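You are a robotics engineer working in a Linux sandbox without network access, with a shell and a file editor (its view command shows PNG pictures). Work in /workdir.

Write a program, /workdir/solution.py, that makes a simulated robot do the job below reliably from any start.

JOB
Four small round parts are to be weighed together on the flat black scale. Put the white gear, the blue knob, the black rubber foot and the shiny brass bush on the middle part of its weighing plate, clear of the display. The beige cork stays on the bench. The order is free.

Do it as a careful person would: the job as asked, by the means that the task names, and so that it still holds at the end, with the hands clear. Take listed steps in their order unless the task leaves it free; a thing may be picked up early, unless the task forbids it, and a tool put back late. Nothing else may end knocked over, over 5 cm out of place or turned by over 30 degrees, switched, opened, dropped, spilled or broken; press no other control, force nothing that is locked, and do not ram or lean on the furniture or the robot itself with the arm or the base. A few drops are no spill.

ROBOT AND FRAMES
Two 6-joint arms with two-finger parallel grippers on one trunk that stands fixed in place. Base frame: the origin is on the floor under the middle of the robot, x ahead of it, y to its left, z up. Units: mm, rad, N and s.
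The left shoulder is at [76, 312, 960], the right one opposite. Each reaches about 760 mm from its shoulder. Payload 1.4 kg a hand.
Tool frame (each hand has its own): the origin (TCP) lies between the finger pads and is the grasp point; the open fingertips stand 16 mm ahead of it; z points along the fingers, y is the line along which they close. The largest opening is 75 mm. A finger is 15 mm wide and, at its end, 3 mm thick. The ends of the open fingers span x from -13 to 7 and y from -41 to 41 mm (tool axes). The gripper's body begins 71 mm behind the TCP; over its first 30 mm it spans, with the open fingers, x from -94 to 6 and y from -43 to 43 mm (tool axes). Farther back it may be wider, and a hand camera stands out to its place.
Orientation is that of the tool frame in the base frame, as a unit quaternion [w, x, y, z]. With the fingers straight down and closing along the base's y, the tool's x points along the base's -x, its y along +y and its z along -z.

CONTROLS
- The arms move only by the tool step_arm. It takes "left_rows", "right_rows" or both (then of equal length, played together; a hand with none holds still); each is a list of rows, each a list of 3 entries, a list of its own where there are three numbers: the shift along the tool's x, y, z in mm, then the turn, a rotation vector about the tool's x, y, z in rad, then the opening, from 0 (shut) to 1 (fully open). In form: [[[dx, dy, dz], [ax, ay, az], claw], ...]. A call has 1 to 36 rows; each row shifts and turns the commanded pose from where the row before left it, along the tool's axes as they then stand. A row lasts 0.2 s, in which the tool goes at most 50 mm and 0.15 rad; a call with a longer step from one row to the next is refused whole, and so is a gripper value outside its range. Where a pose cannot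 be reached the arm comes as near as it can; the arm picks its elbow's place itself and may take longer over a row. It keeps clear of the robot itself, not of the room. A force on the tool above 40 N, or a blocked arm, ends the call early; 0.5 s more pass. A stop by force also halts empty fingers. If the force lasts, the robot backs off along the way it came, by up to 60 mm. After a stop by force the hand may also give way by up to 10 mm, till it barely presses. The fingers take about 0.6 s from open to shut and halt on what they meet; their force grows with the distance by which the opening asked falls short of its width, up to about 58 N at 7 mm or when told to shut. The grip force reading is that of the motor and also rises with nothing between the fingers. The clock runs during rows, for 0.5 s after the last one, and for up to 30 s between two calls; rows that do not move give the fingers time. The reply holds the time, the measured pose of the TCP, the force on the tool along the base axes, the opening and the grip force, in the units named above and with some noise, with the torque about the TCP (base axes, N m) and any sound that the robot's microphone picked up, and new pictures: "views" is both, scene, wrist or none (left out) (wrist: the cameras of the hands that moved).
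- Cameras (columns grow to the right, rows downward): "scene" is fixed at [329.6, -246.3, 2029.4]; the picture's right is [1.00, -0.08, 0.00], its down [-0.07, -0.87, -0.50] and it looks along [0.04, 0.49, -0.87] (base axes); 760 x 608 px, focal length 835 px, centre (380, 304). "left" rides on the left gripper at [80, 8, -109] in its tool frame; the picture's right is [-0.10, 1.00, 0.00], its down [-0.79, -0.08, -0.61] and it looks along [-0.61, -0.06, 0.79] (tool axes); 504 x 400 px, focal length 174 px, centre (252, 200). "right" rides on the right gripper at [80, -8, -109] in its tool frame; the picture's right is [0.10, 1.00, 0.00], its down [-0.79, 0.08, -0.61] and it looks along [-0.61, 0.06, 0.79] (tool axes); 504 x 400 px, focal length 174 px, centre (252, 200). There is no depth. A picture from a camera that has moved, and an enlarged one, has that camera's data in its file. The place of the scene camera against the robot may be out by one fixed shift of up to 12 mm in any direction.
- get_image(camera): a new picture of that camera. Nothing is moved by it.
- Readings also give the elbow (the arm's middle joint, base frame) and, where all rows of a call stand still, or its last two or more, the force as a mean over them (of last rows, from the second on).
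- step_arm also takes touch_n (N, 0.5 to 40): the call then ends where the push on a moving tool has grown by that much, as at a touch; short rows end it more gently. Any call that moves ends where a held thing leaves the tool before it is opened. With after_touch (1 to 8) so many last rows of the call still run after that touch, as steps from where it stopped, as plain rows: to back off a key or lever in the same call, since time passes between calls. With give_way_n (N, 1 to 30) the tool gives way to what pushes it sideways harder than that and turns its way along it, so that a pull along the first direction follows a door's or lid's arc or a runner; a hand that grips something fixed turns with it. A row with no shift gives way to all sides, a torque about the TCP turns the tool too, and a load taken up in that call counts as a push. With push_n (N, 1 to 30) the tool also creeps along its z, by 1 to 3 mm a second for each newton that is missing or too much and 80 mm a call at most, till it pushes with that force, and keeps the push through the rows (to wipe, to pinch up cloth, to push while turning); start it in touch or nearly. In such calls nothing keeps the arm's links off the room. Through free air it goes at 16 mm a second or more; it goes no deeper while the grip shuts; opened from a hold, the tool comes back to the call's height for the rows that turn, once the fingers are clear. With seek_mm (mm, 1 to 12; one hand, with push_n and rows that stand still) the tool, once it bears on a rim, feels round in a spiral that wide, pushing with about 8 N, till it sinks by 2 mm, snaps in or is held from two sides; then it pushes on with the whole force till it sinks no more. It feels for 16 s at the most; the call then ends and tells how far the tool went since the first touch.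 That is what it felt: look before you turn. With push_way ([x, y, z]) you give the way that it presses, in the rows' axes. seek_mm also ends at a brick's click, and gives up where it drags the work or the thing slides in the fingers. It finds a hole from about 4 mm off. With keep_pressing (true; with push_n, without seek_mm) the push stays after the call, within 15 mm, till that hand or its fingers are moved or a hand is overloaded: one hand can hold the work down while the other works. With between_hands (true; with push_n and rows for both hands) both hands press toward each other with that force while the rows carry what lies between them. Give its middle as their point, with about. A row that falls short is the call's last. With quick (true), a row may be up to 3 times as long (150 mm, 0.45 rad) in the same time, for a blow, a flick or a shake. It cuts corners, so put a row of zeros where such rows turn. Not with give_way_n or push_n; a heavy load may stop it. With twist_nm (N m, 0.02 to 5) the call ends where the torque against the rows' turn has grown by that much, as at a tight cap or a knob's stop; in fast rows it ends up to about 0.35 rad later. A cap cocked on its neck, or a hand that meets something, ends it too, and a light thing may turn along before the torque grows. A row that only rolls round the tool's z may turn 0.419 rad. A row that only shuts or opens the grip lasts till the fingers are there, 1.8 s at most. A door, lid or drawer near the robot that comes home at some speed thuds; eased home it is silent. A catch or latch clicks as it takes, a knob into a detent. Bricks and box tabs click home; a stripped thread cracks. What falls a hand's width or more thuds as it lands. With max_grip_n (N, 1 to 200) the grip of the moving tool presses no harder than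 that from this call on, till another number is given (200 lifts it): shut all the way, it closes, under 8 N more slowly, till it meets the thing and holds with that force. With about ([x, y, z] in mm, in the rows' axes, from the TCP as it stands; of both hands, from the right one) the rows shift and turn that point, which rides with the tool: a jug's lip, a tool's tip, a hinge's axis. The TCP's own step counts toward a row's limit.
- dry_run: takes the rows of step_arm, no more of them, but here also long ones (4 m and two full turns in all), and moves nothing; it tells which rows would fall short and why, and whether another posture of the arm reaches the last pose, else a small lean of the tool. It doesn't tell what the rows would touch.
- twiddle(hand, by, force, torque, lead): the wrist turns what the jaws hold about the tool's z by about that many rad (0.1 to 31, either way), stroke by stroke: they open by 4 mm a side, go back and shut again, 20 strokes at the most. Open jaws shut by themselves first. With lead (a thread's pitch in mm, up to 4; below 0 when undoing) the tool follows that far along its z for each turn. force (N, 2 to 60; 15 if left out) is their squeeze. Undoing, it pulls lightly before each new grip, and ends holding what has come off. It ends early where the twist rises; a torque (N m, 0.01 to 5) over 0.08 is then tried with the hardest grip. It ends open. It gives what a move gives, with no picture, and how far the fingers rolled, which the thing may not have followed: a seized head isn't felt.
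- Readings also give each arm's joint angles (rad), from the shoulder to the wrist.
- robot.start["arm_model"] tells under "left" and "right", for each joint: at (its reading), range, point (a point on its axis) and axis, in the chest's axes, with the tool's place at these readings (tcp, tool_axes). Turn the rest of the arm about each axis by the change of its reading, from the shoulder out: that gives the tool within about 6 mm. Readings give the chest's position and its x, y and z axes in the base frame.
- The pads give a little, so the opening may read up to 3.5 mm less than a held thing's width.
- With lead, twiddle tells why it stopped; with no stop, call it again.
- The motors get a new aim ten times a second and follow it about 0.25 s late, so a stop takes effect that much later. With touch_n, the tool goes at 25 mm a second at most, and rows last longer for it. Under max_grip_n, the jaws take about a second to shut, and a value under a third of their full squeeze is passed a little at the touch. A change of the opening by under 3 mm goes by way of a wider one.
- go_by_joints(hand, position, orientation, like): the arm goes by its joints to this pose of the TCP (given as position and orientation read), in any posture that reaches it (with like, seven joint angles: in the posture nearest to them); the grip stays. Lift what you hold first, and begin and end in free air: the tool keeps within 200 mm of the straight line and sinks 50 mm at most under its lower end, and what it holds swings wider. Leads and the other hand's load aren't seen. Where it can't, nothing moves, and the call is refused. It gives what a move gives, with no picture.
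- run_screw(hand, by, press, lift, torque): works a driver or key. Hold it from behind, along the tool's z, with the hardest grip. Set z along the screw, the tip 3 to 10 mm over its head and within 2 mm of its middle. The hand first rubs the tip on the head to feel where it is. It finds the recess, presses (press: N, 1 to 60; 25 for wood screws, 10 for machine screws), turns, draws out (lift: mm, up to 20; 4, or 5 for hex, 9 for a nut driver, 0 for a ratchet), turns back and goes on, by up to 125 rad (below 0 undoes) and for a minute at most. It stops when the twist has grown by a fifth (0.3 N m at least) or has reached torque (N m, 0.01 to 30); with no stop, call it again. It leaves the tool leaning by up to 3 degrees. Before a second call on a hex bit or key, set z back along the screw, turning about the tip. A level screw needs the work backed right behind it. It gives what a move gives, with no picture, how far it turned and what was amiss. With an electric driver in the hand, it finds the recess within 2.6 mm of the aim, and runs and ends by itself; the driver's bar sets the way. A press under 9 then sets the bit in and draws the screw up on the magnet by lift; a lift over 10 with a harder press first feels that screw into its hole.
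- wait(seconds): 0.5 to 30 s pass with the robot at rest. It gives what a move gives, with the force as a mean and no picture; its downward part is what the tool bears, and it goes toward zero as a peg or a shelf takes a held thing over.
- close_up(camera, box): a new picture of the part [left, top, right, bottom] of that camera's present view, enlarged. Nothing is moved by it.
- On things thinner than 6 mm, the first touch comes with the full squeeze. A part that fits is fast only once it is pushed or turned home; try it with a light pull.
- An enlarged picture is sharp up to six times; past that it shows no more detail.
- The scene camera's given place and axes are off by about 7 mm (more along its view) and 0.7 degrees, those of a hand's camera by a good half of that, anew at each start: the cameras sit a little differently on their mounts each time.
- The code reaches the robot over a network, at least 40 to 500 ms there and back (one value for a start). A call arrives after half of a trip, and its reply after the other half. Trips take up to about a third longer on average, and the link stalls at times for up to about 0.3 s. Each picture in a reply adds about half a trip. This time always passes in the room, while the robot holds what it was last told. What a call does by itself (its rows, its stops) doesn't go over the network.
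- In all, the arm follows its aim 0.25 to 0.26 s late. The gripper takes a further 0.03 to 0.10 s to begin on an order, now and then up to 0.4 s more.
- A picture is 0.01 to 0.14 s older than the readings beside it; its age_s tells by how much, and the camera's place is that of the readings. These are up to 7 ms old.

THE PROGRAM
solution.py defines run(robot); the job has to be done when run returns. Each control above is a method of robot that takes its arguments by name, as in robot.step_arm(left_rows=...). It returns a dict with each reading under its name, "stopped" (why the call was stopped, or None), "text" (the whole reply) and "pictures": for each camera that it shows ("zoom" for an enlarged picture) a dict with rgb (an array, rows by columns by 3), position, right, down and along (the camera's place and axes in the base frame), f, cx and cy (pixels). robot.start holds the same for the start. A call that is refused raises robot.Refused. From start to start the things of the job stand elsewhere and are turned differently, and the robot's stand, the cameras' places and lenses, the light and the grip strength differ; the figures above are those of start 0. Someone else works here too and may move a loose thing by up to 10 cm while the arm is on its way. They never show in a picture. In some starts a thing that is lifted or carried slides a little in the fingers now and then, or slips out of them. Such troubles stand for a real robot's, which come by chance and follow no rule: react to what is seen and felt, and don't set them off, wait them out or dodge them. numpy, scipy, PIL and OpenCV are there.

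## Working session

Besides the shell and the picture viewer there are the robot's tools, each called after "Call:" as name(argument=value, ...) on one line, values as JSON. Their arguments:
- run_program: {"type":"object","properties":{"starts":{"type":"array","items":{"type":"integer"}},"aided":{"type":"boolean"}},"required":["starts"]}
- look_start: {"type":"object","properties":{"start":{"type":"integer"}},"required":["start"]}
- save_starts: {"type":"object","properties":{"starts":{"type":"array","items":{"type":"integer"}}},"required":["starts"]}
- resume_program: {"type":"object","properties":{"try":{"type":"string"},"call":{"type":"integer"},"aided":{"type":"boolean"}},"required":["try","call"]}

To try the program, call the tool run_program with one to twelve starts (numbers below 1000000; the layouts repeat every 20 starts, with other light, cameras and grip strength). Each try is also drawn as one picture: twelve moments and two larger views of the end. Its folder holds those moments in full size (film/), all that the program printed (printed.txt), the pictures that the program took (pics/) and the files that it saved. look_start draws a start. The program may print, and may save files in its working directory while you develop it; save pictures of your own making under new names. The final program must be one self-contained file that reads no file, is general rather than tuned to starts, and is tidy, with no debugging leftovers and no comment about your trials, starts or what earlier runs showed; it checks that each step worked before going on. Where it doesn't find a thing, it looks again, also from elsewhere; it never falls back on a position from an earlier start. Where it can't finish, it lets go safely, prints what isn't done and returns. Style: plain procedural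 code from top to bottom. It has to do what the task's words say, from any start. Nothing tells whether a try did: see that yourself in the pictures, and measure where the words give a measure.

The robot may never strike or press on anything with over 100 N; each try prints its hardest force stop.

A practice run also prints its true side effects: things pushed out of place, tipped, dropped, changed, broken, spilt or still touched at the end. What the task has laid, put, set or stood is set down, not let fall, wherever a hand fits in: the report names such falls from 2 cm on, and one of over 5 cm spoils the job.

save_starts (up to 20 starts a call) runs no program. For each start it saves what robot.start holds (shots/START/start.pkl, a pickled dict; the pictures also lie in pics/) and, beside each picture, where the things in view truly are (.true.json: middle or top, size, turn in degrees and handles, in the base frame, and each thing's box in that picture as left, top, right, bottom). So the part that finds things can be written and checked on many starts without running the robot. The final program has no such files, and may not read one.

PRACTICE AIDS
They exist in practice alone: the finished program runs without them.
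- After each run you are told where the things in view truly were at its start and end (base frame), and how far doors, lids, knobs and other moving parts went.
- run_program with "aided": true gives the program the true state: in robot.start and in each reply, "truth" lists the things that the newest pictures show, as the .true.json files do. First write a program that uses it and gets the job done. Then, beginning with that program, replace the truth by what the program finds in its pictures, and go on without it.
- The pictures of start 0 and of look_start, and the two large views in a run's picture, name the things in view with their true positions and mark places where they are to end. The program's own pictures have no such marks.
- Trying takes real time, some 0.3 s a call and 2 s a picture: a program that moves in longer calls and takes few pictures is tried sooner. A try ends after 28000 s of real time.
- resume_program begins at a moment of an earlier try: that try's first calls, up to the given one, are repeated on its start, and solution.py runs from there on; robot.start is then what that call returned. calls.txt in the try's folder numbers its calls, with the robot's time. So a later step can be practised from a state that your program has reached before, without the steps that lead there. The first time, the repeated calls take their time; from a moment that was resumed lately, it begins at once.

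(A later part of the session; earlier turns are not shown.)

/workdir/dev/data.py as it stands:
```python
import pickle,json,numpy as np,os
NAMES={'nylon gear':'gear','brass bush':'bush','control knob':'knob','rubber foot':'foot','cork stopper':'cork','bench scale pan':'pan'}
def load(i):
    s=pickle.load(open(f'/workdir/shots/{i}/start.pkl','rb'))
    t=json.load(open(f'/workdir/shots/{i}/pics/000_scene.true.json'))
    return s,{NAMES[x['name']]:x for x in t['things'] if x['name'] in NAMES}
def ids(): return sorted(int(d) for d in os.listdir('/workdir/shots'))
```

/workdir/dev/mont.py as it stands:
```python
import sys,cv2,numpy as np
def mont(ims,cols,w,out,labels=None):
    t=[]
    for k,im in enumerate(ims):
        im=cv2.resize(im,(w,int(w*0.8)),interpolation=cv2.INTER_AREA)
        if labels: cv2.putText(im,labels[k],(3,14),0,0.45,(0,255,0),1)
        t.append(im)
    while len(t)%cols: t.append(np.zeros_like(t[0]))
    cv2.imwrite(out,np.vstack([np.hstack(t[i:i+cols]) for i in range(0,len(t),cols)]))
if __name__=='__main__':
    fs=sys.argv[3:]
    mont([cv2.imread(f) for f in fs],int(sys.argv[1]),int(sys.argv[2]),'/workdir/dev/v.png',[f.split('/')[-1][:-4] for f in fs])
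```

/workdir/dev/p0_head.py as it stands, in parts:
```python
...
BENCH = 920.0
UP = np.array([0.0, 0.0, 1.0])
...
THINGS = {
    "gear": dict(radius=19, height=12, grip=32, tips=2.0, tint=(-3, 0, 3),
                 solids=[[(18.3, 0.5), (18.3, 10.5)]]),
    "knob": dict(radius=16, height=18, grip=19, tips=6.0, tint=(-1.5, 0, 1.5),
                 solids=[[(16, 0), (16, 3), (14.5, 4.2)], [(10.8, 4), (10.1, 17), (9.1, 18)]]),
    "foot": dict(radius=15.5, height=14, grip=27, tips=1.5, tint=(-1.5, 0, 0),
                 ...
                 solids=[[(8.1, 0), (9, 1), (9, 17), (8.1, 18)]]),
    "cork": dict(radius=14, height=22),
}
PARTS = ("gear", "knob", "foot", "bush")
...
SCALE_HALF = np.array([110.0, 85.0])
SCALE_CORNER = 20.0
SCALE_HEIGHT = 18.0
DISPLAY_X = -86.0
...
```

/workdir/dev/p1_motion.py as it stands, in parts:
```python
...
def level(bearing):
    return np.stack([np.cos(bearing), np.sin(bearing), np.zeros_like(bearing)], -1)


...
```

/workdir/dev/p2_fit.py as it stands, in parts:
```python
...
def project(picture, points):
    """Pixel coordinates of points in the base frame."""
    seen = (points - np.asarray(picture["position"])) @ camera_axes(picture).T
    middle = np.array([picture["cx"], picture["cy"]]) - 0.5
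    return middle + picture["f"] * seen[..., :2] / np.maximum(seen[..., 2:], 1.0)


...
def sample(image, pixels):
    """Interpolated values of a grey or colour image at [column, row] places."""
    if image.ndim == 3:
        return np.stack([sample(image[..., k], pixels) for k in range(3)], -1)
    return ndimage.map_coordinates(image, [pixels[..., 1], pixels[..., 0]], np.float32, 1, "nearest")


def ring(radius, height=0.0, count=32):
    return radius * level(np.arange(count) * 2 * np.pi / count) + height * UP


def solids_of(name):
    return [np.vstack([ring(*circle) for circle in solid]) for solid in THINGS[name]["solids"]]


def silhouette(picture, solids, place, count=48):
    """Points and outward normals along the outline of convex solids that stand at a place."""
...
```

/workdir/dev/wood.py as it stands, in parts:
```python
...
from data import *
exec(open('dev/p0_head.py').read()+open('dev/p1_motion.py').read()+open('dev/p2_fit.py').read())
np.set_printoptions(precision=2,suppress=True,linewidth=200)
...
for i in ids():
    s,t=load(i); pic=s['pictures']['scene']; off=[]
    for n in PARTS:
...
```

View /workdir/dev/v.png

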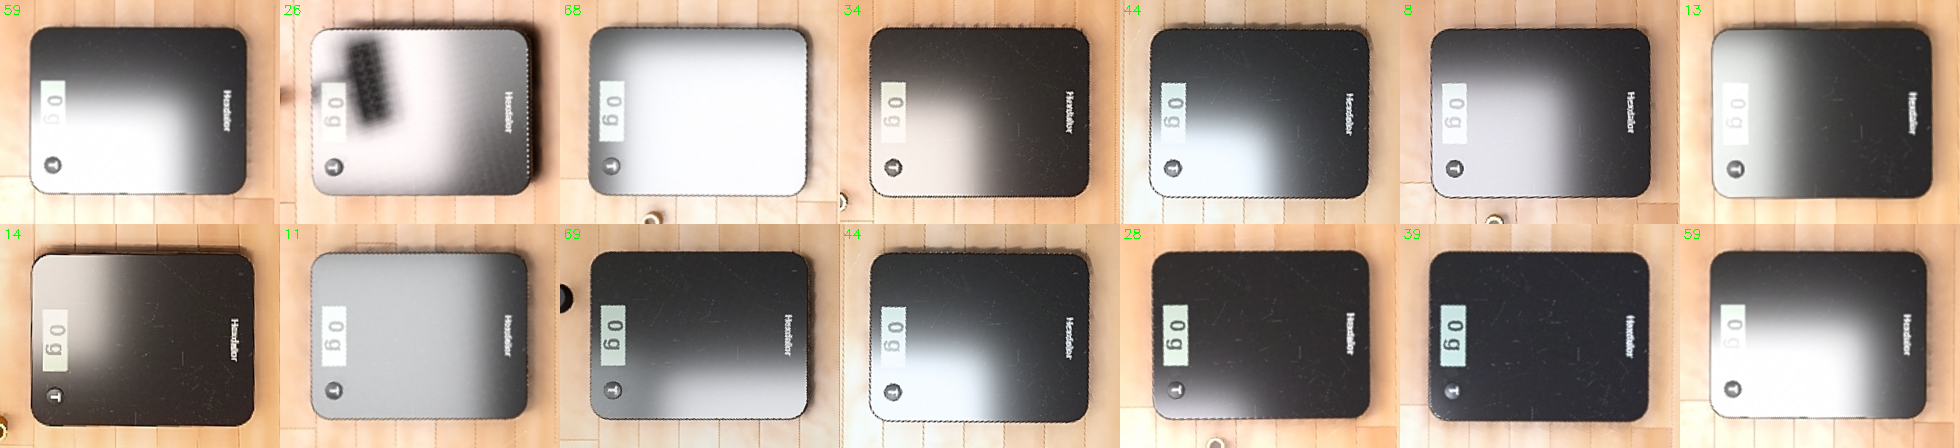

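```bash
cd /workdir; cat > dev/p3_scene.py <<'EOF'
# ---------------------------------------------------------------- finding things from afar

def grid(half, step):
    """Level offsets that cover a square."""
    steps = np.arange(-half, half + step / 2, step)
    x, y = np.meshgrid(steps, steps, indexing="ij")
    return np.stack([x, y, np.zeros_like(x)], -1)


def view_from_above(picture, places):
    """The picture's colours at a grid of places, and which of these it shows."""
    pixels = project(picture, places).astype(np.float32)
    shown = np.all((pixels > 0) & (pixels < np.array(picture["rgb"].shape[1::-1]) - 1), -1)
    colours = cv2.remap(np.ascontiguousarray(picture["rgb"]), np.clip(pixels, -1, 4000), None,
                        cv2.INTER_LINEAR, borderMode=cv2.BORDER_REPLICATE)
    return colours, shown


def woodness(colours):
    """One for the warm colour of the bench, a half for white glare, else zero."""
    red, green, blue = np.moveaxis(colours.astype(np.float32), -1, 0)
    warm = np.clip((red - blue - 15) / 35, 0, 1) * (green > 0.45 * red) * (green > blue)
    return np.maximum(warm, 0.5 * (green > 225)).astype(np.float32)


def scale_axes(scale):
    """Rows: the scale's x, y and z in the base frame. A scale is [x, y, z of its plate, turn]."""
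    return np.array([level(scale[3]), level(scale[3] + np.pi / 2), UP])


def on_plate(scale, points):
    """Points in the scale's own axes, from the middle of its plate."""
    return (points - scale[:3]) @ scale_axes(scale).T


def beyond_scale(scale, points):
    """Level distance of points from the scale's rim; below zero within it."""
    over = np.abs(on_plate(scale, points)[..., :2]) - (SCALE_HALF - SCALE_CORNER)
    return np.linalg.norm(np.maximum(over, 0), axis=-1) + np.minimum(over.max(-1), 0) - SCALE_CORNER


def display_contrast(picture, scale):
    """How plainly the frame of the display shows where this pose of the scale puts it."""
    frame = np.array([[DISPLAY_X + x, y, 0] for x in (-12, 12) for y in (-30, 30)])
    points, normals = silhouette(picture, [frame @ scale_axes(scale)], scale[:3])
    across = np.stack([sample(picture["rgb"], points + k * normals) for k in range(-3, 4)])
    return np.tanh(np.ptp(across, axis=0).max(-1) / 30).mean()


def find_scale(picture, last=None):
    """The scale's pose, or None. With its last pose given, a part of it may be hidden."""
    centre, half = ([450, 0, 0], 900) if last is None else ([*last[:2], 0], 300)
    places = grid(half, 5.0) + centre + (BENCH + SCALE_HEIGHT / 2) * UP
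    colours, shown = view_from_above(picture, places)
    wood = np.where(shown, woodness(colours), np.float32(0.3))
    allowed = shown if last is None else np.linalg.norm(places[..., :2] - last[:2], axis=-1) < 140
    found = []
    for turn in np.arange(0, np.pi, np.pi / 36):
        rim = beyond_scale(np.array([0, 0, 0, turn]), grid(160, 5.0))
        around, within = (rim > 5) & (rim < 22), (rim < 0) & (rim > -35)
        scores = cv2.filter2D(wood, -1, around / around.sum() - within / within.sum()) * allowed
        found.append((scores.max(), *places.reshape(-1, 3)[scores.argmax(), :2], turn))

    corner = ring(SCALE_CORNER, count=32) @ Rotation.from_euler("z", 0.1).as_matrix()
    plate = corner + np.sign(corner) * [*(SCALE_HALF - SCALE_CORNER), 0]
    body = np.vstack([plate, plate - (SCALE_HEIGHT - 4) * UP])
    image = woodness(picture["rgb"]) + picture["rgb"][..., 0].clip(0, 160) / np.float32(400)

    def support(at, gap):
        scale = np.array([at[0], at[1], BENCH + SCALE_HEIGHT, at[2]])
        points, normals = silhouette(picture, [at[3] * body @ scale_axes(scale)], scale[:3], 120)
        step = sample(image, points + gap * normals) - sample(image, points - gap * normals)
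        return np.tanh(step / 0.6).mean() - 20 * (at[3] - 1) ** 2

    at = np.array([*max(found)[1:], 1.0])
    for gap in (4.0, 1.5):
        simplex = at + np.vstack([np.zeros(4), np.diag([3, 3, 0.03, 0.015])])
        at = optimize.minimize(lambda x: -support(x, gap), at, method="Nelder-Mead",
                               options=dict(initial_simplex=simplex, maxfev=120)).x
    if support(at, 4.0) < (0.55 if last is None else 0.35):
        return None
    ends = [np.array([at[0], at[1], BENCH + SCALE_HEIGHT, at[2] - flip]) for flip in (0, np.pi)]
    if last is not None:
        return max(ends, key=lambda scale: np.cos(scale[3] - last[3]))
    return max(ends, key=lambda scale: display_contrast(picture, scale))


def spots_on_bench(picture, scale):
    """Places where something small stands out from the wood around it."""
    places = grid(900, 2.0)[190:690] + [450, 0, BENCH + 10]
    colours, shown = view_from_above(picture, places)
    usual = cv2.medianBlur(colours, 35)
    odd = np.tanh(cv2.absdiff(colours, usual).max(-1) / np.float32(35))
    odd = cv2.GaussianBlur(odd, (0, 0), 3.0) - cv2.GaussianBlur(odd, (0, 0), 12.0)
    odd *= shown & (cv2.blur(woodness(colours), (41, 41)) > 0.25)
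    if scale is not None:
        odd *= beyond_scale(scale, places) > 0
    peaks = (odd == ndimage.maximum_filter(odd, 9)) & (odd > 0.12)
    return places[peaks][np.argsort(-odd[peaks])[:40]] - 10 * UP


def likeness(picture, name, spot, faint):
    """How well the thing fits near a spot (0 to 1), and where its underside's middle then is.

    Edges count from a contrast of faint on.
    """
    places = spot + grid(12, 1.0).reshape(-1, 3)
    shifts = (project(picture, places) - project(picture, spot))[:, None]
    per_mm = picture["f"] / ((spot - np.asarray(picture["position"])) @ picture["along"])

    def top(radius):
        pixels = project(picture, spot + ring(radius, THINGS[name]["height"] - 0.5, 12))
        return sample(picture["rgb"], pixels + shifts)

    def ramp(value, low, high):
        return np.clip((value - low) / (high - low), 0, 1).mean(-1)

    points, normals = silhouette(picture, solids_of(name), spot, 24)
    inner, middle, outer = (sample(picture["rgb"], points + shifts + k * 1.6 * per_mm * normals)
                            for k in (-1, 0, 1))
    step = (np.abs(inner - middle) + np.abs(middle - outer)).max(-1)
    edge = np.tanh(step / faint).mean(-1) * (0.85 + 0.15 * np.tanh(step / 150).mean(-1))
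    if name == "bush":
        rim = top(7.0)
        look = ramp(rim[..., 1] - top(3.0)[..., 1], 0, 18) * ramp(rim[..., 0] - rim[..., 2], -40, -15)
    elif name == "gear":
        face = np.concatenate([top(7.0), top(10.0), top(13.0)], 1)
        white = face.min(-1) / (face.max(-1) + 10)
        look = (ramp(top(7.0)[..., 1] - top(1.2)[..., 1], 0, 20) * ramp(white, 0.6, 0.75)
                * ramp(face[..., 1] / (face[..., 1].max(-1, keepdims=True) + 20), 0.65, 0.8))
    else:
        red, green, blue = np.moveaxis(np.concatenate([top(3.0), top(7.5)], 1), -1, 0)
        if name == "knob":
            look = ramp((blue - red) / (blue + red + 20), 0.03, 0.12)
        elif name == "foot":
            look = ramp(np.maximum(red, blue), 140, 100) * ramp(np.abs(red - blue), 40, 25)
        else:
            even = ramp(green / (green.max(-1, keepdims=True) + 1), 0.8, 0.92)
            look = ramp(green - blue, 10, 25) * even
    scores = edge * look
    return scores.max(), places[scores.argmax()]


def find_on_bench(picture, scale, names):
    """The places of those of the named things that the picture shows on the bench."""
    fits = []
    for spot in spots_on_bench(picture, scale):
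        for name in names:
            score, place = likeness(picture, name, spot, 25.0)
            around = sample(picture["rgb"], project(picture, place + ring(THINGS[name]["radius"] + 12)))
            fits.append((score * min(1.0, woodness(around).mean() / 0.4), name, place))
    found = {}
    for score, name, place in sorted(fits, key=lambda fit: -fit[0]):
        if score > 0.55 and name not in found and all(np.linalg.norm(place - p) > 20 for p in found.values()):
            found[name] = place
    return found


EOF
sed -i 's/"cork": dict(radius=14, height=22),/"cork": dict(radius=14, height=22, solids=[[(14, 0), (12, 22)]]),/' dev/p0_head.py
cat > dev/tscene.py <<'EOF'
import pickle,glob,sys,time
sys.path.insert(0,'dev')
from mont import mont
from data import *
src=''.join(open(f'dev/{f}.py').read() for f in ('p0_head','p1_motion','p2_fit','p3_scene'))
src=src.replace("    found = {}\n    for score, name","    global FITS; FITS=fits\n    found = {}\n    for score, name").replace("    if support(at, 4.0) <","    global SUP; SUP=(support(at,4.0),at[3])\n    if support(at, 4.0) <")
exec(src)
np.set_printoptions(precision=2,suppress=True,linewidth=200)
def one(i):
    s,t=load(i); pic=s['pictures']['scene']; t0=time.time()
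    sc=find_scale(pic); F=find_on_bench(pic,sc,list(THINGS)); dt=time.time()-t0
    a=np.radians(t['pan']['yaw']+90); c=np.array(t['pan']['top'])-18*level(a)
    if sc is None: print(i,'NO SCALE',SUP); return None
    off=sc[:3]-c; T={n:np.array([*t[n]['centre'][:2],BENCH]) for n in PARTS if n in t}
    T['cork']=c+40*level(a)-180*level(a+np.pi/2)-18*UP
    dc=display_contrast(pic,sc),display_contrast(pic,sc+[0,0,0,np.pi])
    row=[i,SUP[0],SUP[1],np.degrees(np.angle(np.exp(1j*(sc[3]-a)))),np.linalg.norm(off),dc[0]-dc[1],dt]
    msg=''
    for n in THINGS:
        if n not in T: row+=[np.nan,np.nan]; continue
        good=max([f[0] for f in FITS if f[1]==n and np.linalg.norm(f[2]-off-T[n])<17]+[0])
        bad=max([(f[0],*f[2]) for f in FITS if f[1]==n and np.linalg.norm(f[2]-off-T[n])>25]+[(0,)])
        row+=[good,bad[0]]
        if n not in F or np.linalg.norm(F[n]-off-T[n])>17 or good<0.65 or bad[0]>0.5: msg+=f" {n}:{'ok' if n in F and np.linalg.norm(F[n]-off-T[n])<17 else 'WRONG' if n in F else 'MISS'} {good:.2f}/{bad[0]:.2f}@{min(T,key=lambda k:np.linalg.norm(T[k]+off-bad[1:])) if min(np.linalg.norm(T[k]+off-bad[1:]) for k in T)<25 else np.round(bad[1:3])}"
    if msg: print(i,msg,flush=True)
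    return row
if __name__=='__main__':
    from multiprocessing import Pool
    cv2.setNumThreads(1)
    R=np.array([r for r in Pool(2).map(one,[int(a) for a in sys.argv[1:]] or ids()) if r])
    print('i sup size ang off disp dt | gear knob foot bush cork'); print(np.nanmin(R,0));print(np.nanmedian(R,0));print(np.nanmax(R,0))
EOF
time python3 dev/tscene.py | tail -60
```

```text
22  knob:ok 0.92/0.58@[ 705. -338.] foot:ok 0.98/0.66@[ 328. -579.] bush:ok 0.90/0.53@[ 334. -551.] cork:ok 0.76/0.62@[ 930. -135.]
32  foot:ok 0.96/0.60@[171. 731.] cork:ok 0.85/0.58@[299. 861.]
23  foot:ok 0.96/0.62@[291. 687.] cork:ok 0.83/0.58@[292. 679.]
33  knob:ok 0.87/0.58@[821. 427.] foot:ok 0.95/0.55@[  2. 716.] cork:ok 0.73/0.51@bush
24  knob:ok 0.91/0.60@[ 689. -209.] foot:ok 0.97/0.70@[322. 765.] cork:ok 0.81/0.68@[319. 758.]
34  foot:ok 0.97/0.57@[417. 696.] bush:ok 0.91/0.52@[390. 689.] cork:ok 0.86/0.54@[570. -89.]
25  foot:ok 0.97/0.72@[292. 783.] cork:MISS 0.55/0.55@[ 62. 687.]
35  knob:ok 0.89/0.74@[ 696. -338.] foot:ok 0.95/0.56@[219. 536.] cork:ok 0.74/0.62@[ 895. -254.]
36  foot:ok 0.78/0.69@[307. 652.] bush:ok 0.91/0.54@cork cork:MISS 0.52/0.53@[378. 364.]
26  foot:ok 0.82/0.57@[ 50. 518.] bush:ok 0.75/0.58@[637.  75.] cork:ok 0.84/0.52@[569. 439.]
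37  knob:ok 0.94/0.61@[ 774. -238.] foot:ok 0.97/0.60@[ 447. -331.] cork:ok 0.78/0.59@[ 898. -107.]
27  foot:ok 0.95/0.53@[390. 369.] cork:ok 0.80/0.52@[414. 466.]
38  gear:MISS 0.13/0.21@bush knob:ok 0.93/0.77@[ 695. -156.] bush:ok 0.92/0.51@cork cork:ok 0.93/0.56@[ 748. -230.]
28  foot:ok 0.97/0.57@[351. 333.] cork:ok 0.92/0.52@[428. 478.]
39  knob:ok 0.94/0.73@[ 701. -356.] foot:ok 0.97/0.62@[422. 326.] cork:ok 0.85/0.57@[107. 467.]
29  foot:ok 0.97/0.64@[669.   0.] cork:ok 0.95/0.65@[312. 680.]
40  foot:ok 0.96/0.64@[317. 734.] bush:ok 0.95/0.52@[355. 238.] cork:ok 0.83/0.50@[371. 190.]
50  gear:ok 0.57/0.21@[ -6. 596.] foot:ok 0.77/0.67@[308. 692.] cork:WRONG 0.48/0.58@[313. 682.]
41  knob:ok 0.93/0.54@[ 696. -322.] foot:ok 0.96/0.55@[461. 378.]
51  knob:ok 0.91/0.75@[ 684. -355.] foot:ok 0.97/0.71@[292. 669.] cork:ok 0.85/0.61@[426. 369.]
42  knob:ok 0.90/0.62@[ 674. -342.] foot:ok 0.98/0.58@[378. 359.] bush:ok 0.93/0.54@[732. 470.] cork:ok 0.88/0.58@[ 888. -141.]
52  foot:ok 0.96/0.58@[186. 716.] bush:ok 0.93/0.60@[326. -20.] cork:ok 0.64/0.58@[918.  44.]
43  knob:ok 0.92/0.80@[ 696. -346.] foot:ok 0.95/0.68@[360. 284.] cork:ok 0.70/0.60@[ 732. -454.]
53  foot:ok 0.98/0.65@[170. 613.] bush:ok 0.92/0.51@[-44. 699.] cork:WRONG 0.53/0.61@[867. 692.]
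44  knob:ok 0.94/0.63@[ 671. -199.] foot:ok 0.98/0.64@[ 23. 759.] cork:ok 0.90/0.53@[ 39. 719.]
54  foot:ok 0.96/0.64@[416. 664.] cork:ok 0.95/0.60@[416. 656.]
45  foot:ok 0.95/0.61@[301. 768.] cork:ok 0.81/0.56@[299. 761.]
55  foot:ok 0.95/0.65@[454. -78.]
46  foot:ok 0.97/0.65@[333. 660.] cork:ok 0.88/0.65@[334. 652.]
56  foot:ok 0.65/0.65@[289. 643.] cork:ok 0.73/0.53@[289. 637.]
47  foot:ok 0.97/0.62@[388. 327.] cork:ok 0.89/0.60@[372. 542.]
57  knob:ok 0.91/0.60@[ 779. -251.] foot:ok 0.97/0.56@[ 447. -343.] cork:ok 0.77/0.54@[ 906. -118.]
48  foot:ok 0.97/0.54@[374. 334.] cork:WRONG 0.57/0.62@[ 904. -120.]
58  gear:ok 0.61/0.17@bush knob:ok 0.89/0.52@[685. -92.] foot:ok 0.72/0.58@[337. 508.] bush:ok 0.92/0.54@[394. 666.] cork:ok 0.93/0.62@[886. -46.]
49  knob:ok 0.92/0.68@[ 689. -345.] foot:ok 0.98/0.67@[406. 374.] bush:ok 0.95/0.52@[ 51. 503.] cork:ok 0.86/0.63@[434. 476.]
59  knob:ok 0.91/0.61@[ 670. -284.] foot:ok 0.97/0.62@[340. 321.] bush:ok 0.91/0.65@[ 309. -112.] cork:ok 0.90/0.54@[295. 515.]
60  knob:ok 0.86/0.70@[ 688. -267.] foot:ok 0.97/0.55@[ 23. 760.] cork:ok 0.77/0.53@[ 736. -294.]
70  gear:MISS 0.04/0.11@[ 85. 593.] foot:ok 0.88/0.62@[298. 678.] cork:WRONG 0.59/0.59@[299. 672.]
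61  knob:ok 0.93/0.75@[ 692. -357.] foot:ok 0.97/0.64@[424. 328.] cork:ok 0.86/0.58@[113. 460.]
71  knob:ok 0.92/0.51@[ 686. -273.] foot:ok 0.97/0.55@[388. 357.]
62  foot:ok 0.98/0.57@[110. 474.] bush:ok 0.94/0.51@[ 331. -181.] cork:ok 0.97/0.57@[ 350. -330.]
72  foot:ok 0.96/0.67@[-34. 742.] cork:MISS 0.53/0.50@bush
63  foot:ok 0.95/0.68@[318. 638.] cork:ok 0.65/0.52@[331. 476.]
73  foot:ok 0.98/0.75@[448. 479.] bush:ok 0.95/0.56@[838. 716.]
64  knob:ok 0.89/0.84@[ 702. -238.] foot:ok 0.96/0.61@[179. 687.] cork:ok 0.88/0.55@[ 49. 641.]
74  foot:ok 0.95/0.67@[392. 671.] cork:ok 0.92/0.56@[395. 664.]
65  gear:MISS 0.11/0.14@[ 60. 319.] foot:ok 0.97/0.70@[163. 683.] cork:ok 0.64/0.56@[ 34. 630.]
75  knob:ok 0.92/0.63@[ 667. -327.] foot:ok 0.95/0.54@[940.  49.] bush:ok 0.88/0.54@[930. -53.] cork:ok 0.60/0.57@[864. -99.]
66  foot:ok 0.97/0.58@[236. 548.] cork:ok 0.71/0.53@[318. 632.]
76  foot:ok 0.82/0.59@[297. 646.] cork:WRONG 0.49/0.60@[194. 430.]
67  foot:ok 0.96/0.63@[658.  28.] cork:ok 0.94/0.61@[154. 507.]
77  knob:ok 0.92/0.59@[ 766. -255.] foot:ok 0.95/0.70@[400. 743.] cork:ok 0.71/0.60@[398. 737.]
68  knob:ok 0.90/0.84@[ 686. -358.] bush:ok 0.88/0.54@cork cork:ok 0.89/0.61@[ 724. -425.]
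78  knob:ok 0.91/0.75@[ 673. -153.] foot:ok 0.95/0.56@[ 823. -373.] bush:ok 0.92/0.53@[ 734. -406.] cork:ok 0.96/0.69@[ 754. -306.]
69  foot:ok 0.97/0.58@[285. 661.]
79  knob:ok 0.90/0.75@[ 704. -342.] foot:ok 0.95/0.57@[444. 328.] cork:WRONG 0.00/0.60@[145. 464.]
i sup size ang off disp dt | gear knob foot bush cork
[ 0.    0.73  0.96 -0.86  2.23  0.17  1.72  0.    0.05  0.85  0.    0.65  0.46  0.75  0.35  0.    0.45]
[39.5   0.96  0.99 -0.02 14.04  0.77  1.8   0.88  0.17  0.92  0.37  0.97  0.62  0.92  0.45  0.83  0.57]
[79.    0.98  1.02  1.01 32.46  0.87  1.93  0.93  0.36  0.94  0.86  0.98  0.75  0.95  0.65  0.97  0.76]
real	1m12.958s
user	2m22.405s
sys	0m0.949s
```

```bash
cd /workdir && ls -la . dev runs && cat dev/p0_head.py dev/p1_motion.py
```

```text
.:
total 40
drwxr-xr-x  7 agent agent 4096 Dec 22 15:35 .
drwxr-xr-x 22 root  root  4096 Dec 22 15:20 ..
drwxr-xr-x  2 agent agent 4096 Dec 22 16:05 dev
drwxr-xr-x  2 agent agent 4096 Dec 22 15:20 pics
drwxr-xr-x 13 agent agent 4096 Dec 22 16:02 runs
drwxr-xr-x 82 agent agent 4096 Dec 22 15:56 shots
-rw-r--r--  1 agent agent 9730 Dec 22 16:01 solution.py
drwxr-xr-x  3 agent agent 4096 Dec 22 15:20 start0

dev:
total 15440
drwxr-xr-x 2 agent agent    4096 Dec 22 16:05 .
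drwxr-xr-x 7 agent agent    4096 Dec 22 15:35 ..
-rw-r--r-- 1 agent agent    1617 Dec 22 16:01 collect.py
-rw-r--r-- 1 agent agent     464 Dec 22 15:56 data.py
-rw-r--r-- 1 agent agent    3625 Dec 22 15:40 exp_head.py
-rw-r--r-- 1 agent agent     718 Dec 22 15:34 kin.py
-rw-r--r-- 1 agent agent 2538279 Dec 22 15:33 m0.png
-rw-r--r-- 1 agent agent 2642307 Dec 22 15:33 m1.png
-rw-r--r-- 1 agent agent 2488171 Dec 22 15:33 m2.png
-rw-r--r-- 1 agent agent 2655158 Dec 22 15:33 m3.png
-rw-r--r-- 1 agent agent 2581385 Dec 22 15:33 m4.png
-rw-r--r-- 1 agent agent     582 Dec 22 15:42 mont.py
-rw-r--r-- 1 agent agent    1755 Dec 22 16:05 p0_head.py
-rw-r--r-- 1 agent agent    6554 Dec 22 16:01 p1_motion.py
-rw-r--r-- 1 agent agent    4168 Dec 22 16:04 p2_fit.py
-rw-r--r-- 1 agent agent    7914 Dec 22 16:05 p3_scene.py
-rw-r--r-- 1 agent agent    1243 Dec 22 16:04 size.py
-rw-r--r-- 1 agent agent    3116 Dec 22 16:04 size2.py
-rw-r--r-- 1 agent agent    1614 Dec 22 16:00 tips.py
-rw-r--r-- 1 agent agent    2109 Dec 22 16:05 tscene.py
-rw-r--r-- 1 agent agent 1151115 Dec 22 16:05 v.png
-rw-r--r-- 1 agent agent 1655842 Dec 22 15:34 w.png
-rw-r--r-- 1 agent agent    1400 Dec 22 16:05 wood.py

runs:
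total 52
drwxr-xr-x 13 agent agent 4096 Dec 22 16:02 .
drwxr-xr-x  7 agent agent 4096 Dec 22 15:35 ..
drwxr-xr-x  4 agent agent 4096 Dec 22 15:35 002_start15
drwxr-xr-x  4 agent agent 4096 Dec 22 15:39 003_start15
drwxr-xr-x  4 agent agent 4096 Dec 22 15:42 004_start15
drwxr-xr-x  4 agent agent 4096 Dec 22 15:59 008_start14
drwxr-xr-x  4 agent agent 4096 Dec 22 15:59 008_start16
drwxr-xr-x  4 agent agent 4096 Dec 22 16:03 009_start16
drwxr-xr-x  4 agent agent 4096 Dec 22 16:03 009_start17
drwxr-xr-x  4 agent agent 4096 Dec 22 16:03 009_start21
drwxr-xr-x  4 agent agent 4096 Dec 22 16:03 009_start28
drwxr-xr-x  4 agent agent 4096 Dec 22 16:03 009_start33
drwxr-xr-x  4 agent agent 4096 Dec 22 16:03 009_start43
"""Put the gear, the knob, the rubber foot and the brass bush on the middle of the scale.

The scene camera finds the things, a hand camera aims each grip, and touch ends each
setting down. A pose is [x, y, z, heading, lean, roll]: the fingers lean from straight
down toward the heading, and with no roll they close level. Units are mm and rad.
"""
import cv2
import numpy as np
from scipy import ndimage, optimize
from scipy.spatial.transform import Rotation

BENCH = 920.0
UP = np.array([0.0, 0.0, 1.0])

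# solids: the thing as stacked cones of (radius, height) rings; grip: the opening that
# holds it; tips: the height of the fingertips over its underside in that grip.
THINGS = {
    "gear": dict(radius=19, height=12, grip=32, tips=2.0, tint=(-3, 0, 3),
                 solids=[[(18.3, 0.5), (18.3, 10.5)]]),
    "knob": dict(radius=16, height=18, grip=19, tips=6.0, tint=(-1.5, 0, 1.5),
                 solids=[[(16, 0), (16, 3), (14.5, 4.2)], [(10.8, 4), (10.1, 17), (9.1, 18)]]),
    "foot": dict(radius=15.5, height=14, grip=27, tips=1.5, tint=(-1.5, 0, 0),
                 solids=[[(15.5, 0), (15.5, 1), (12, 13)]]),
    "bush": dict(radius=9, height=18, grip=16, tips=3.0, tint=(0, 0, -3.5),
                 solids=[[(8.1, 0), (9, 1), (9, 17), (8.1, 18)]]),
    "cork": dict(radius=14, height=22, solids=[[(14, 0), (12, 22)]]),
}
PARTS = ("gear", "knob", "foot", "bush")

# The scale's own x runs from its display end to its far end.
SCALE_HALF = np.array([110.0, 85.0])
SCALE_CORNER = 20.0
SCALE_HEIGHT = 18.0
DISPLAY_X = -86.0
MIDDLE_X = 18.0
MIDDLE_HALF = 70.0

FULL_OPENING = 75.0
GRIP_N = 28.0
TRAVEL_Z = BENCH + 95.0
UPPER_ARM, FOREARM, WRIST_LINK, HAND_LENGTH, HAND_OFFSET = 264.0, 252.2, 74.0, 166.3, 44.0
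SHOULDER_OFFSET = 20.0


# ---------------------------------------------------------------- moving an arm

def tool_axes(poses):
    """The tool's axes, as columns, at one pose or many."""
    angles = poses[..., 3:] * [1, -1, 1] + [0, np.pi, 0]
    return Rotation.from_euler("ZYZ", angles).as_matrix()


def shifted(poses, shift):
    moved = np.array(poses, float)
    moved[..., :3] += shift
    return moved


def take_readings(arm, reply):
    w, x, y, z = reply[arm["name"] + "_orientation"]
    arm["position"] = np.array(reply[arm["name"] + "_position"], float)
    arm["axes"] = Rotation.from_quat([x, y, z, w]).as_matrix()
    arm["width"] = reply[arm["name"] + "_width"]


def start_from_readings(arm):
    """Take the measured pose as the commanded one, as at the start and after a stop."""
    x, y, z = arm["axes"].T
    if z[2] < -0.94:
        heading, roll = np.arctan2(-y[0], y[1]), 0.0
    else:
        heading, roll = np.arctan2(z[1], z[0]), np.arctan2(y[2], -x[2])
    lean = np.arctan2(z[0] * np.cos(heading) + z[1] * np.sin(heading), -z[2])
    arm["pose"] = np.array([*arm["position"], heading, lean, roll])
    arm["command"] = (arm["position"], arm["axes"])
    arm["trim"] = np.zeros(3)


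def new_arm(robot, name):
    first_joint = robot.start["arm_model"][name]["point"][0]
    base = np.array(robot.start["chest position"]) + [first_joint[0], first_joint[1], 0]
    arm = dict(name=name, base=base, opening=FULL_OPENING, mount=None)
    take_readings(arm, robot.start)
    start_from_readings(arm)
    return arm


def polar(arm, points):
    """Distance and bearing of points from the arm's upright axis."""
    x, y = points[..., 0] - arm["base"][0], points[..., 1] - arm["base"][1]
    return np.hypot(x, y), np.arctan2(y, x)


def level(bearing):
    return np.stack([np.cos(bearing), np.sin(bearing), np.zeros_like(bearing)], -1)


def pose_at(arm, distance, bearing, z, lean):
    x, y, _ = arm["base"] + distance * level(bearing)
    return np.array([x, y, z, bearing, lean, 0.0])


def reach_left(arm, poses):
    """How much farther the arm could stretch at each pose, and if its wrist is within range."""
    x, y, z = np.moveaxis(tool_axes(poses), -1, 0)
    wrist = poses[..., :3] - HAND_OFFSET * x - HAND_LENGTH * z
    distance, bearing = polar(arm, wrist)
    pitch = np.arctan2((z * level(bearing)).sum(-1), -z[..., 2])
    out = distance - SHOULDER_OFFSET - WRIST_LINK * np.sin(pitch)
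    up = wrist[..., 2] - arm["base"][2] + WRIST_LINK * np.cos(pitch)
    span = np.hypot(out, up)
    cosine = (span ** 2 + FOREARM ** 2 - UPPER_ARM ** 2) / (2 * span * FOREARM)
    forearm_pitch = np.arctan2(out, -up) - np.arccos(np.clip(cosine, -1, 1))
    front = np.cos(pitch)[..., None] * level(bearing) + np.sin(pitch)[..., None] * UP
    roll = np.arctan2((y * front).sum(-1), -(x * front).sum(-1))
    in_range = (forearm_pitch - pitch < 1.72) & (np.abs(roll) < 1.95) & (out > 90)
    return UPPER_ARM + FOREARM - span, in_range


def path_to(arm, goal, step):
    """Poses that swing round the arm's base to the goal, drawn in where they are too far out."""
    start = arm["pose"]
    (r0, b0), (r1, b1) = polar(arm, start), polar(arm, goal)
    length = np.linalg.norm([r1 - r0, max(r0, r1) * (b1 - b0), goal[2] - start[2]])
    turn = np.abs(goal[3:] - start[3:]).sum()
    count = int(max(length / step, turn / 0.1)) + 1
    share = np.arange(1, count + 1) / count
    poses = start + share[:, None] * (goal - start)
    outward = level(b0 + share * (b1 - b0))
    poses[:, :2] = (arm["base"] + (r0 + share * (r1 - r0))[:, None] * outward)[:, :2]
    for _ in range(3):
        poses = shifted(poses, np.minimum(reach_left(arm, poses)[0] - 2, 0)[:, None] * outward)
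    return poses


def follow(robot, arm, poses):
    """Play the poses, plus the arm's trim, as rows. False if the robot ended the move early."""
    commands = shifted(poses, arm["trim"])
    for _ in range(3):
        over = np.minimum(reach_left(arm, commands)[0] - 0.7, 0)
        commands = shifted(commands, over[:, None] * level(polar(arm, commands)[1]))
    position, axes = arm["command"]
    claw = float(np.clip(arm["opening"] / FULL_OPENING, 0, 1))
    rows = []
    for command in commands:
        shift = command[:3] - position
        turn = Rotation.from_matrix(axes.T @ tool_axes(command)).as_rotvec()
        count = int(max(np.linalg.norm(shift) / 48, np.linalg.norm(turn) / 0.14)) + 1
        for _ in range(count):
            rows.append([(axes.T @ shift / count).tolist(), (turn / count).tolist(), claw])
            axes = axes @ Rotation.from_rotvec(turn / count).as_matrix()
        position = command[:3]
    arm["pose"], arm["command"] = np.array(poses[-1]), (position, axes)
    for first in range(0, len(rows), 36):
        reply = robot.step_arm(**{arm["name"] + "_rows": rows[first:first + 36]}, max_grip_n=GRIP_N)
        take_readings(arm, reply)
        if reply["stopped"] or "out of reach" in reply["text"]:
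            print(f"The {arm['name']} arm stopped early: {reply['stopped'] or 'out of reach'}")
            start_from_readings(arm)
            return False
    return True


def move(robot, arm, goal, step=35.0):
    """Go to the goal and stay a moment, for the arm to come to rest."""
    poses = path_to(arm, goal, step)
    return follow(robot, arm, [*poses, poses[-1]])


def settle(robot, arm, goal, within, step=12.0):
    """Go to the goal and trim the command till the soft joints have truly got there."""
    for _ in range(7):
        if not move(robot, arm, goal, step):
            return False
        miss = arm["pose"][:3] - arm["position"]
        if np.all(np.abs(miss) < within):
            break
        arm["trim"] = np.clip(arm["trim"] + np.clip(miss, -6, 6), -16, 16)
    return np.abs(miss).max() < 8


def set_opening(robot, arm, opening):
    arm["opening"] = opening
    return follow(robot, arm, [arm["pose"]] * 2)


def rise(robot, arm):
    """Go up to the height at which the hand clears everything on the bench."""
    missing = TRAVEL_Z - arm["pose"][2]
    return missing < 5 or move(robot, arm, shifted(arm["pose"], missing * UP), 18.0)


def travel(robot, arm, goal):
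    """Bring the empty hand over the goal, at a safe height."""
    risen = rise(robot, arm)
    arm["trim"] = np.zeros(3)
    return risen and move(robot, arm, shifted(goal, max(TRAVEL_Z - goal[2], 0) * UP))


def park(robot, arm, bearing=0.0):
    """Fold the arm back, out of the scene camera's view of the bench."""
    return travel(robot, arm, pose_at(arm, 185.0, bearing, TRAVEL_Z + 15, np.radians(15)))
```

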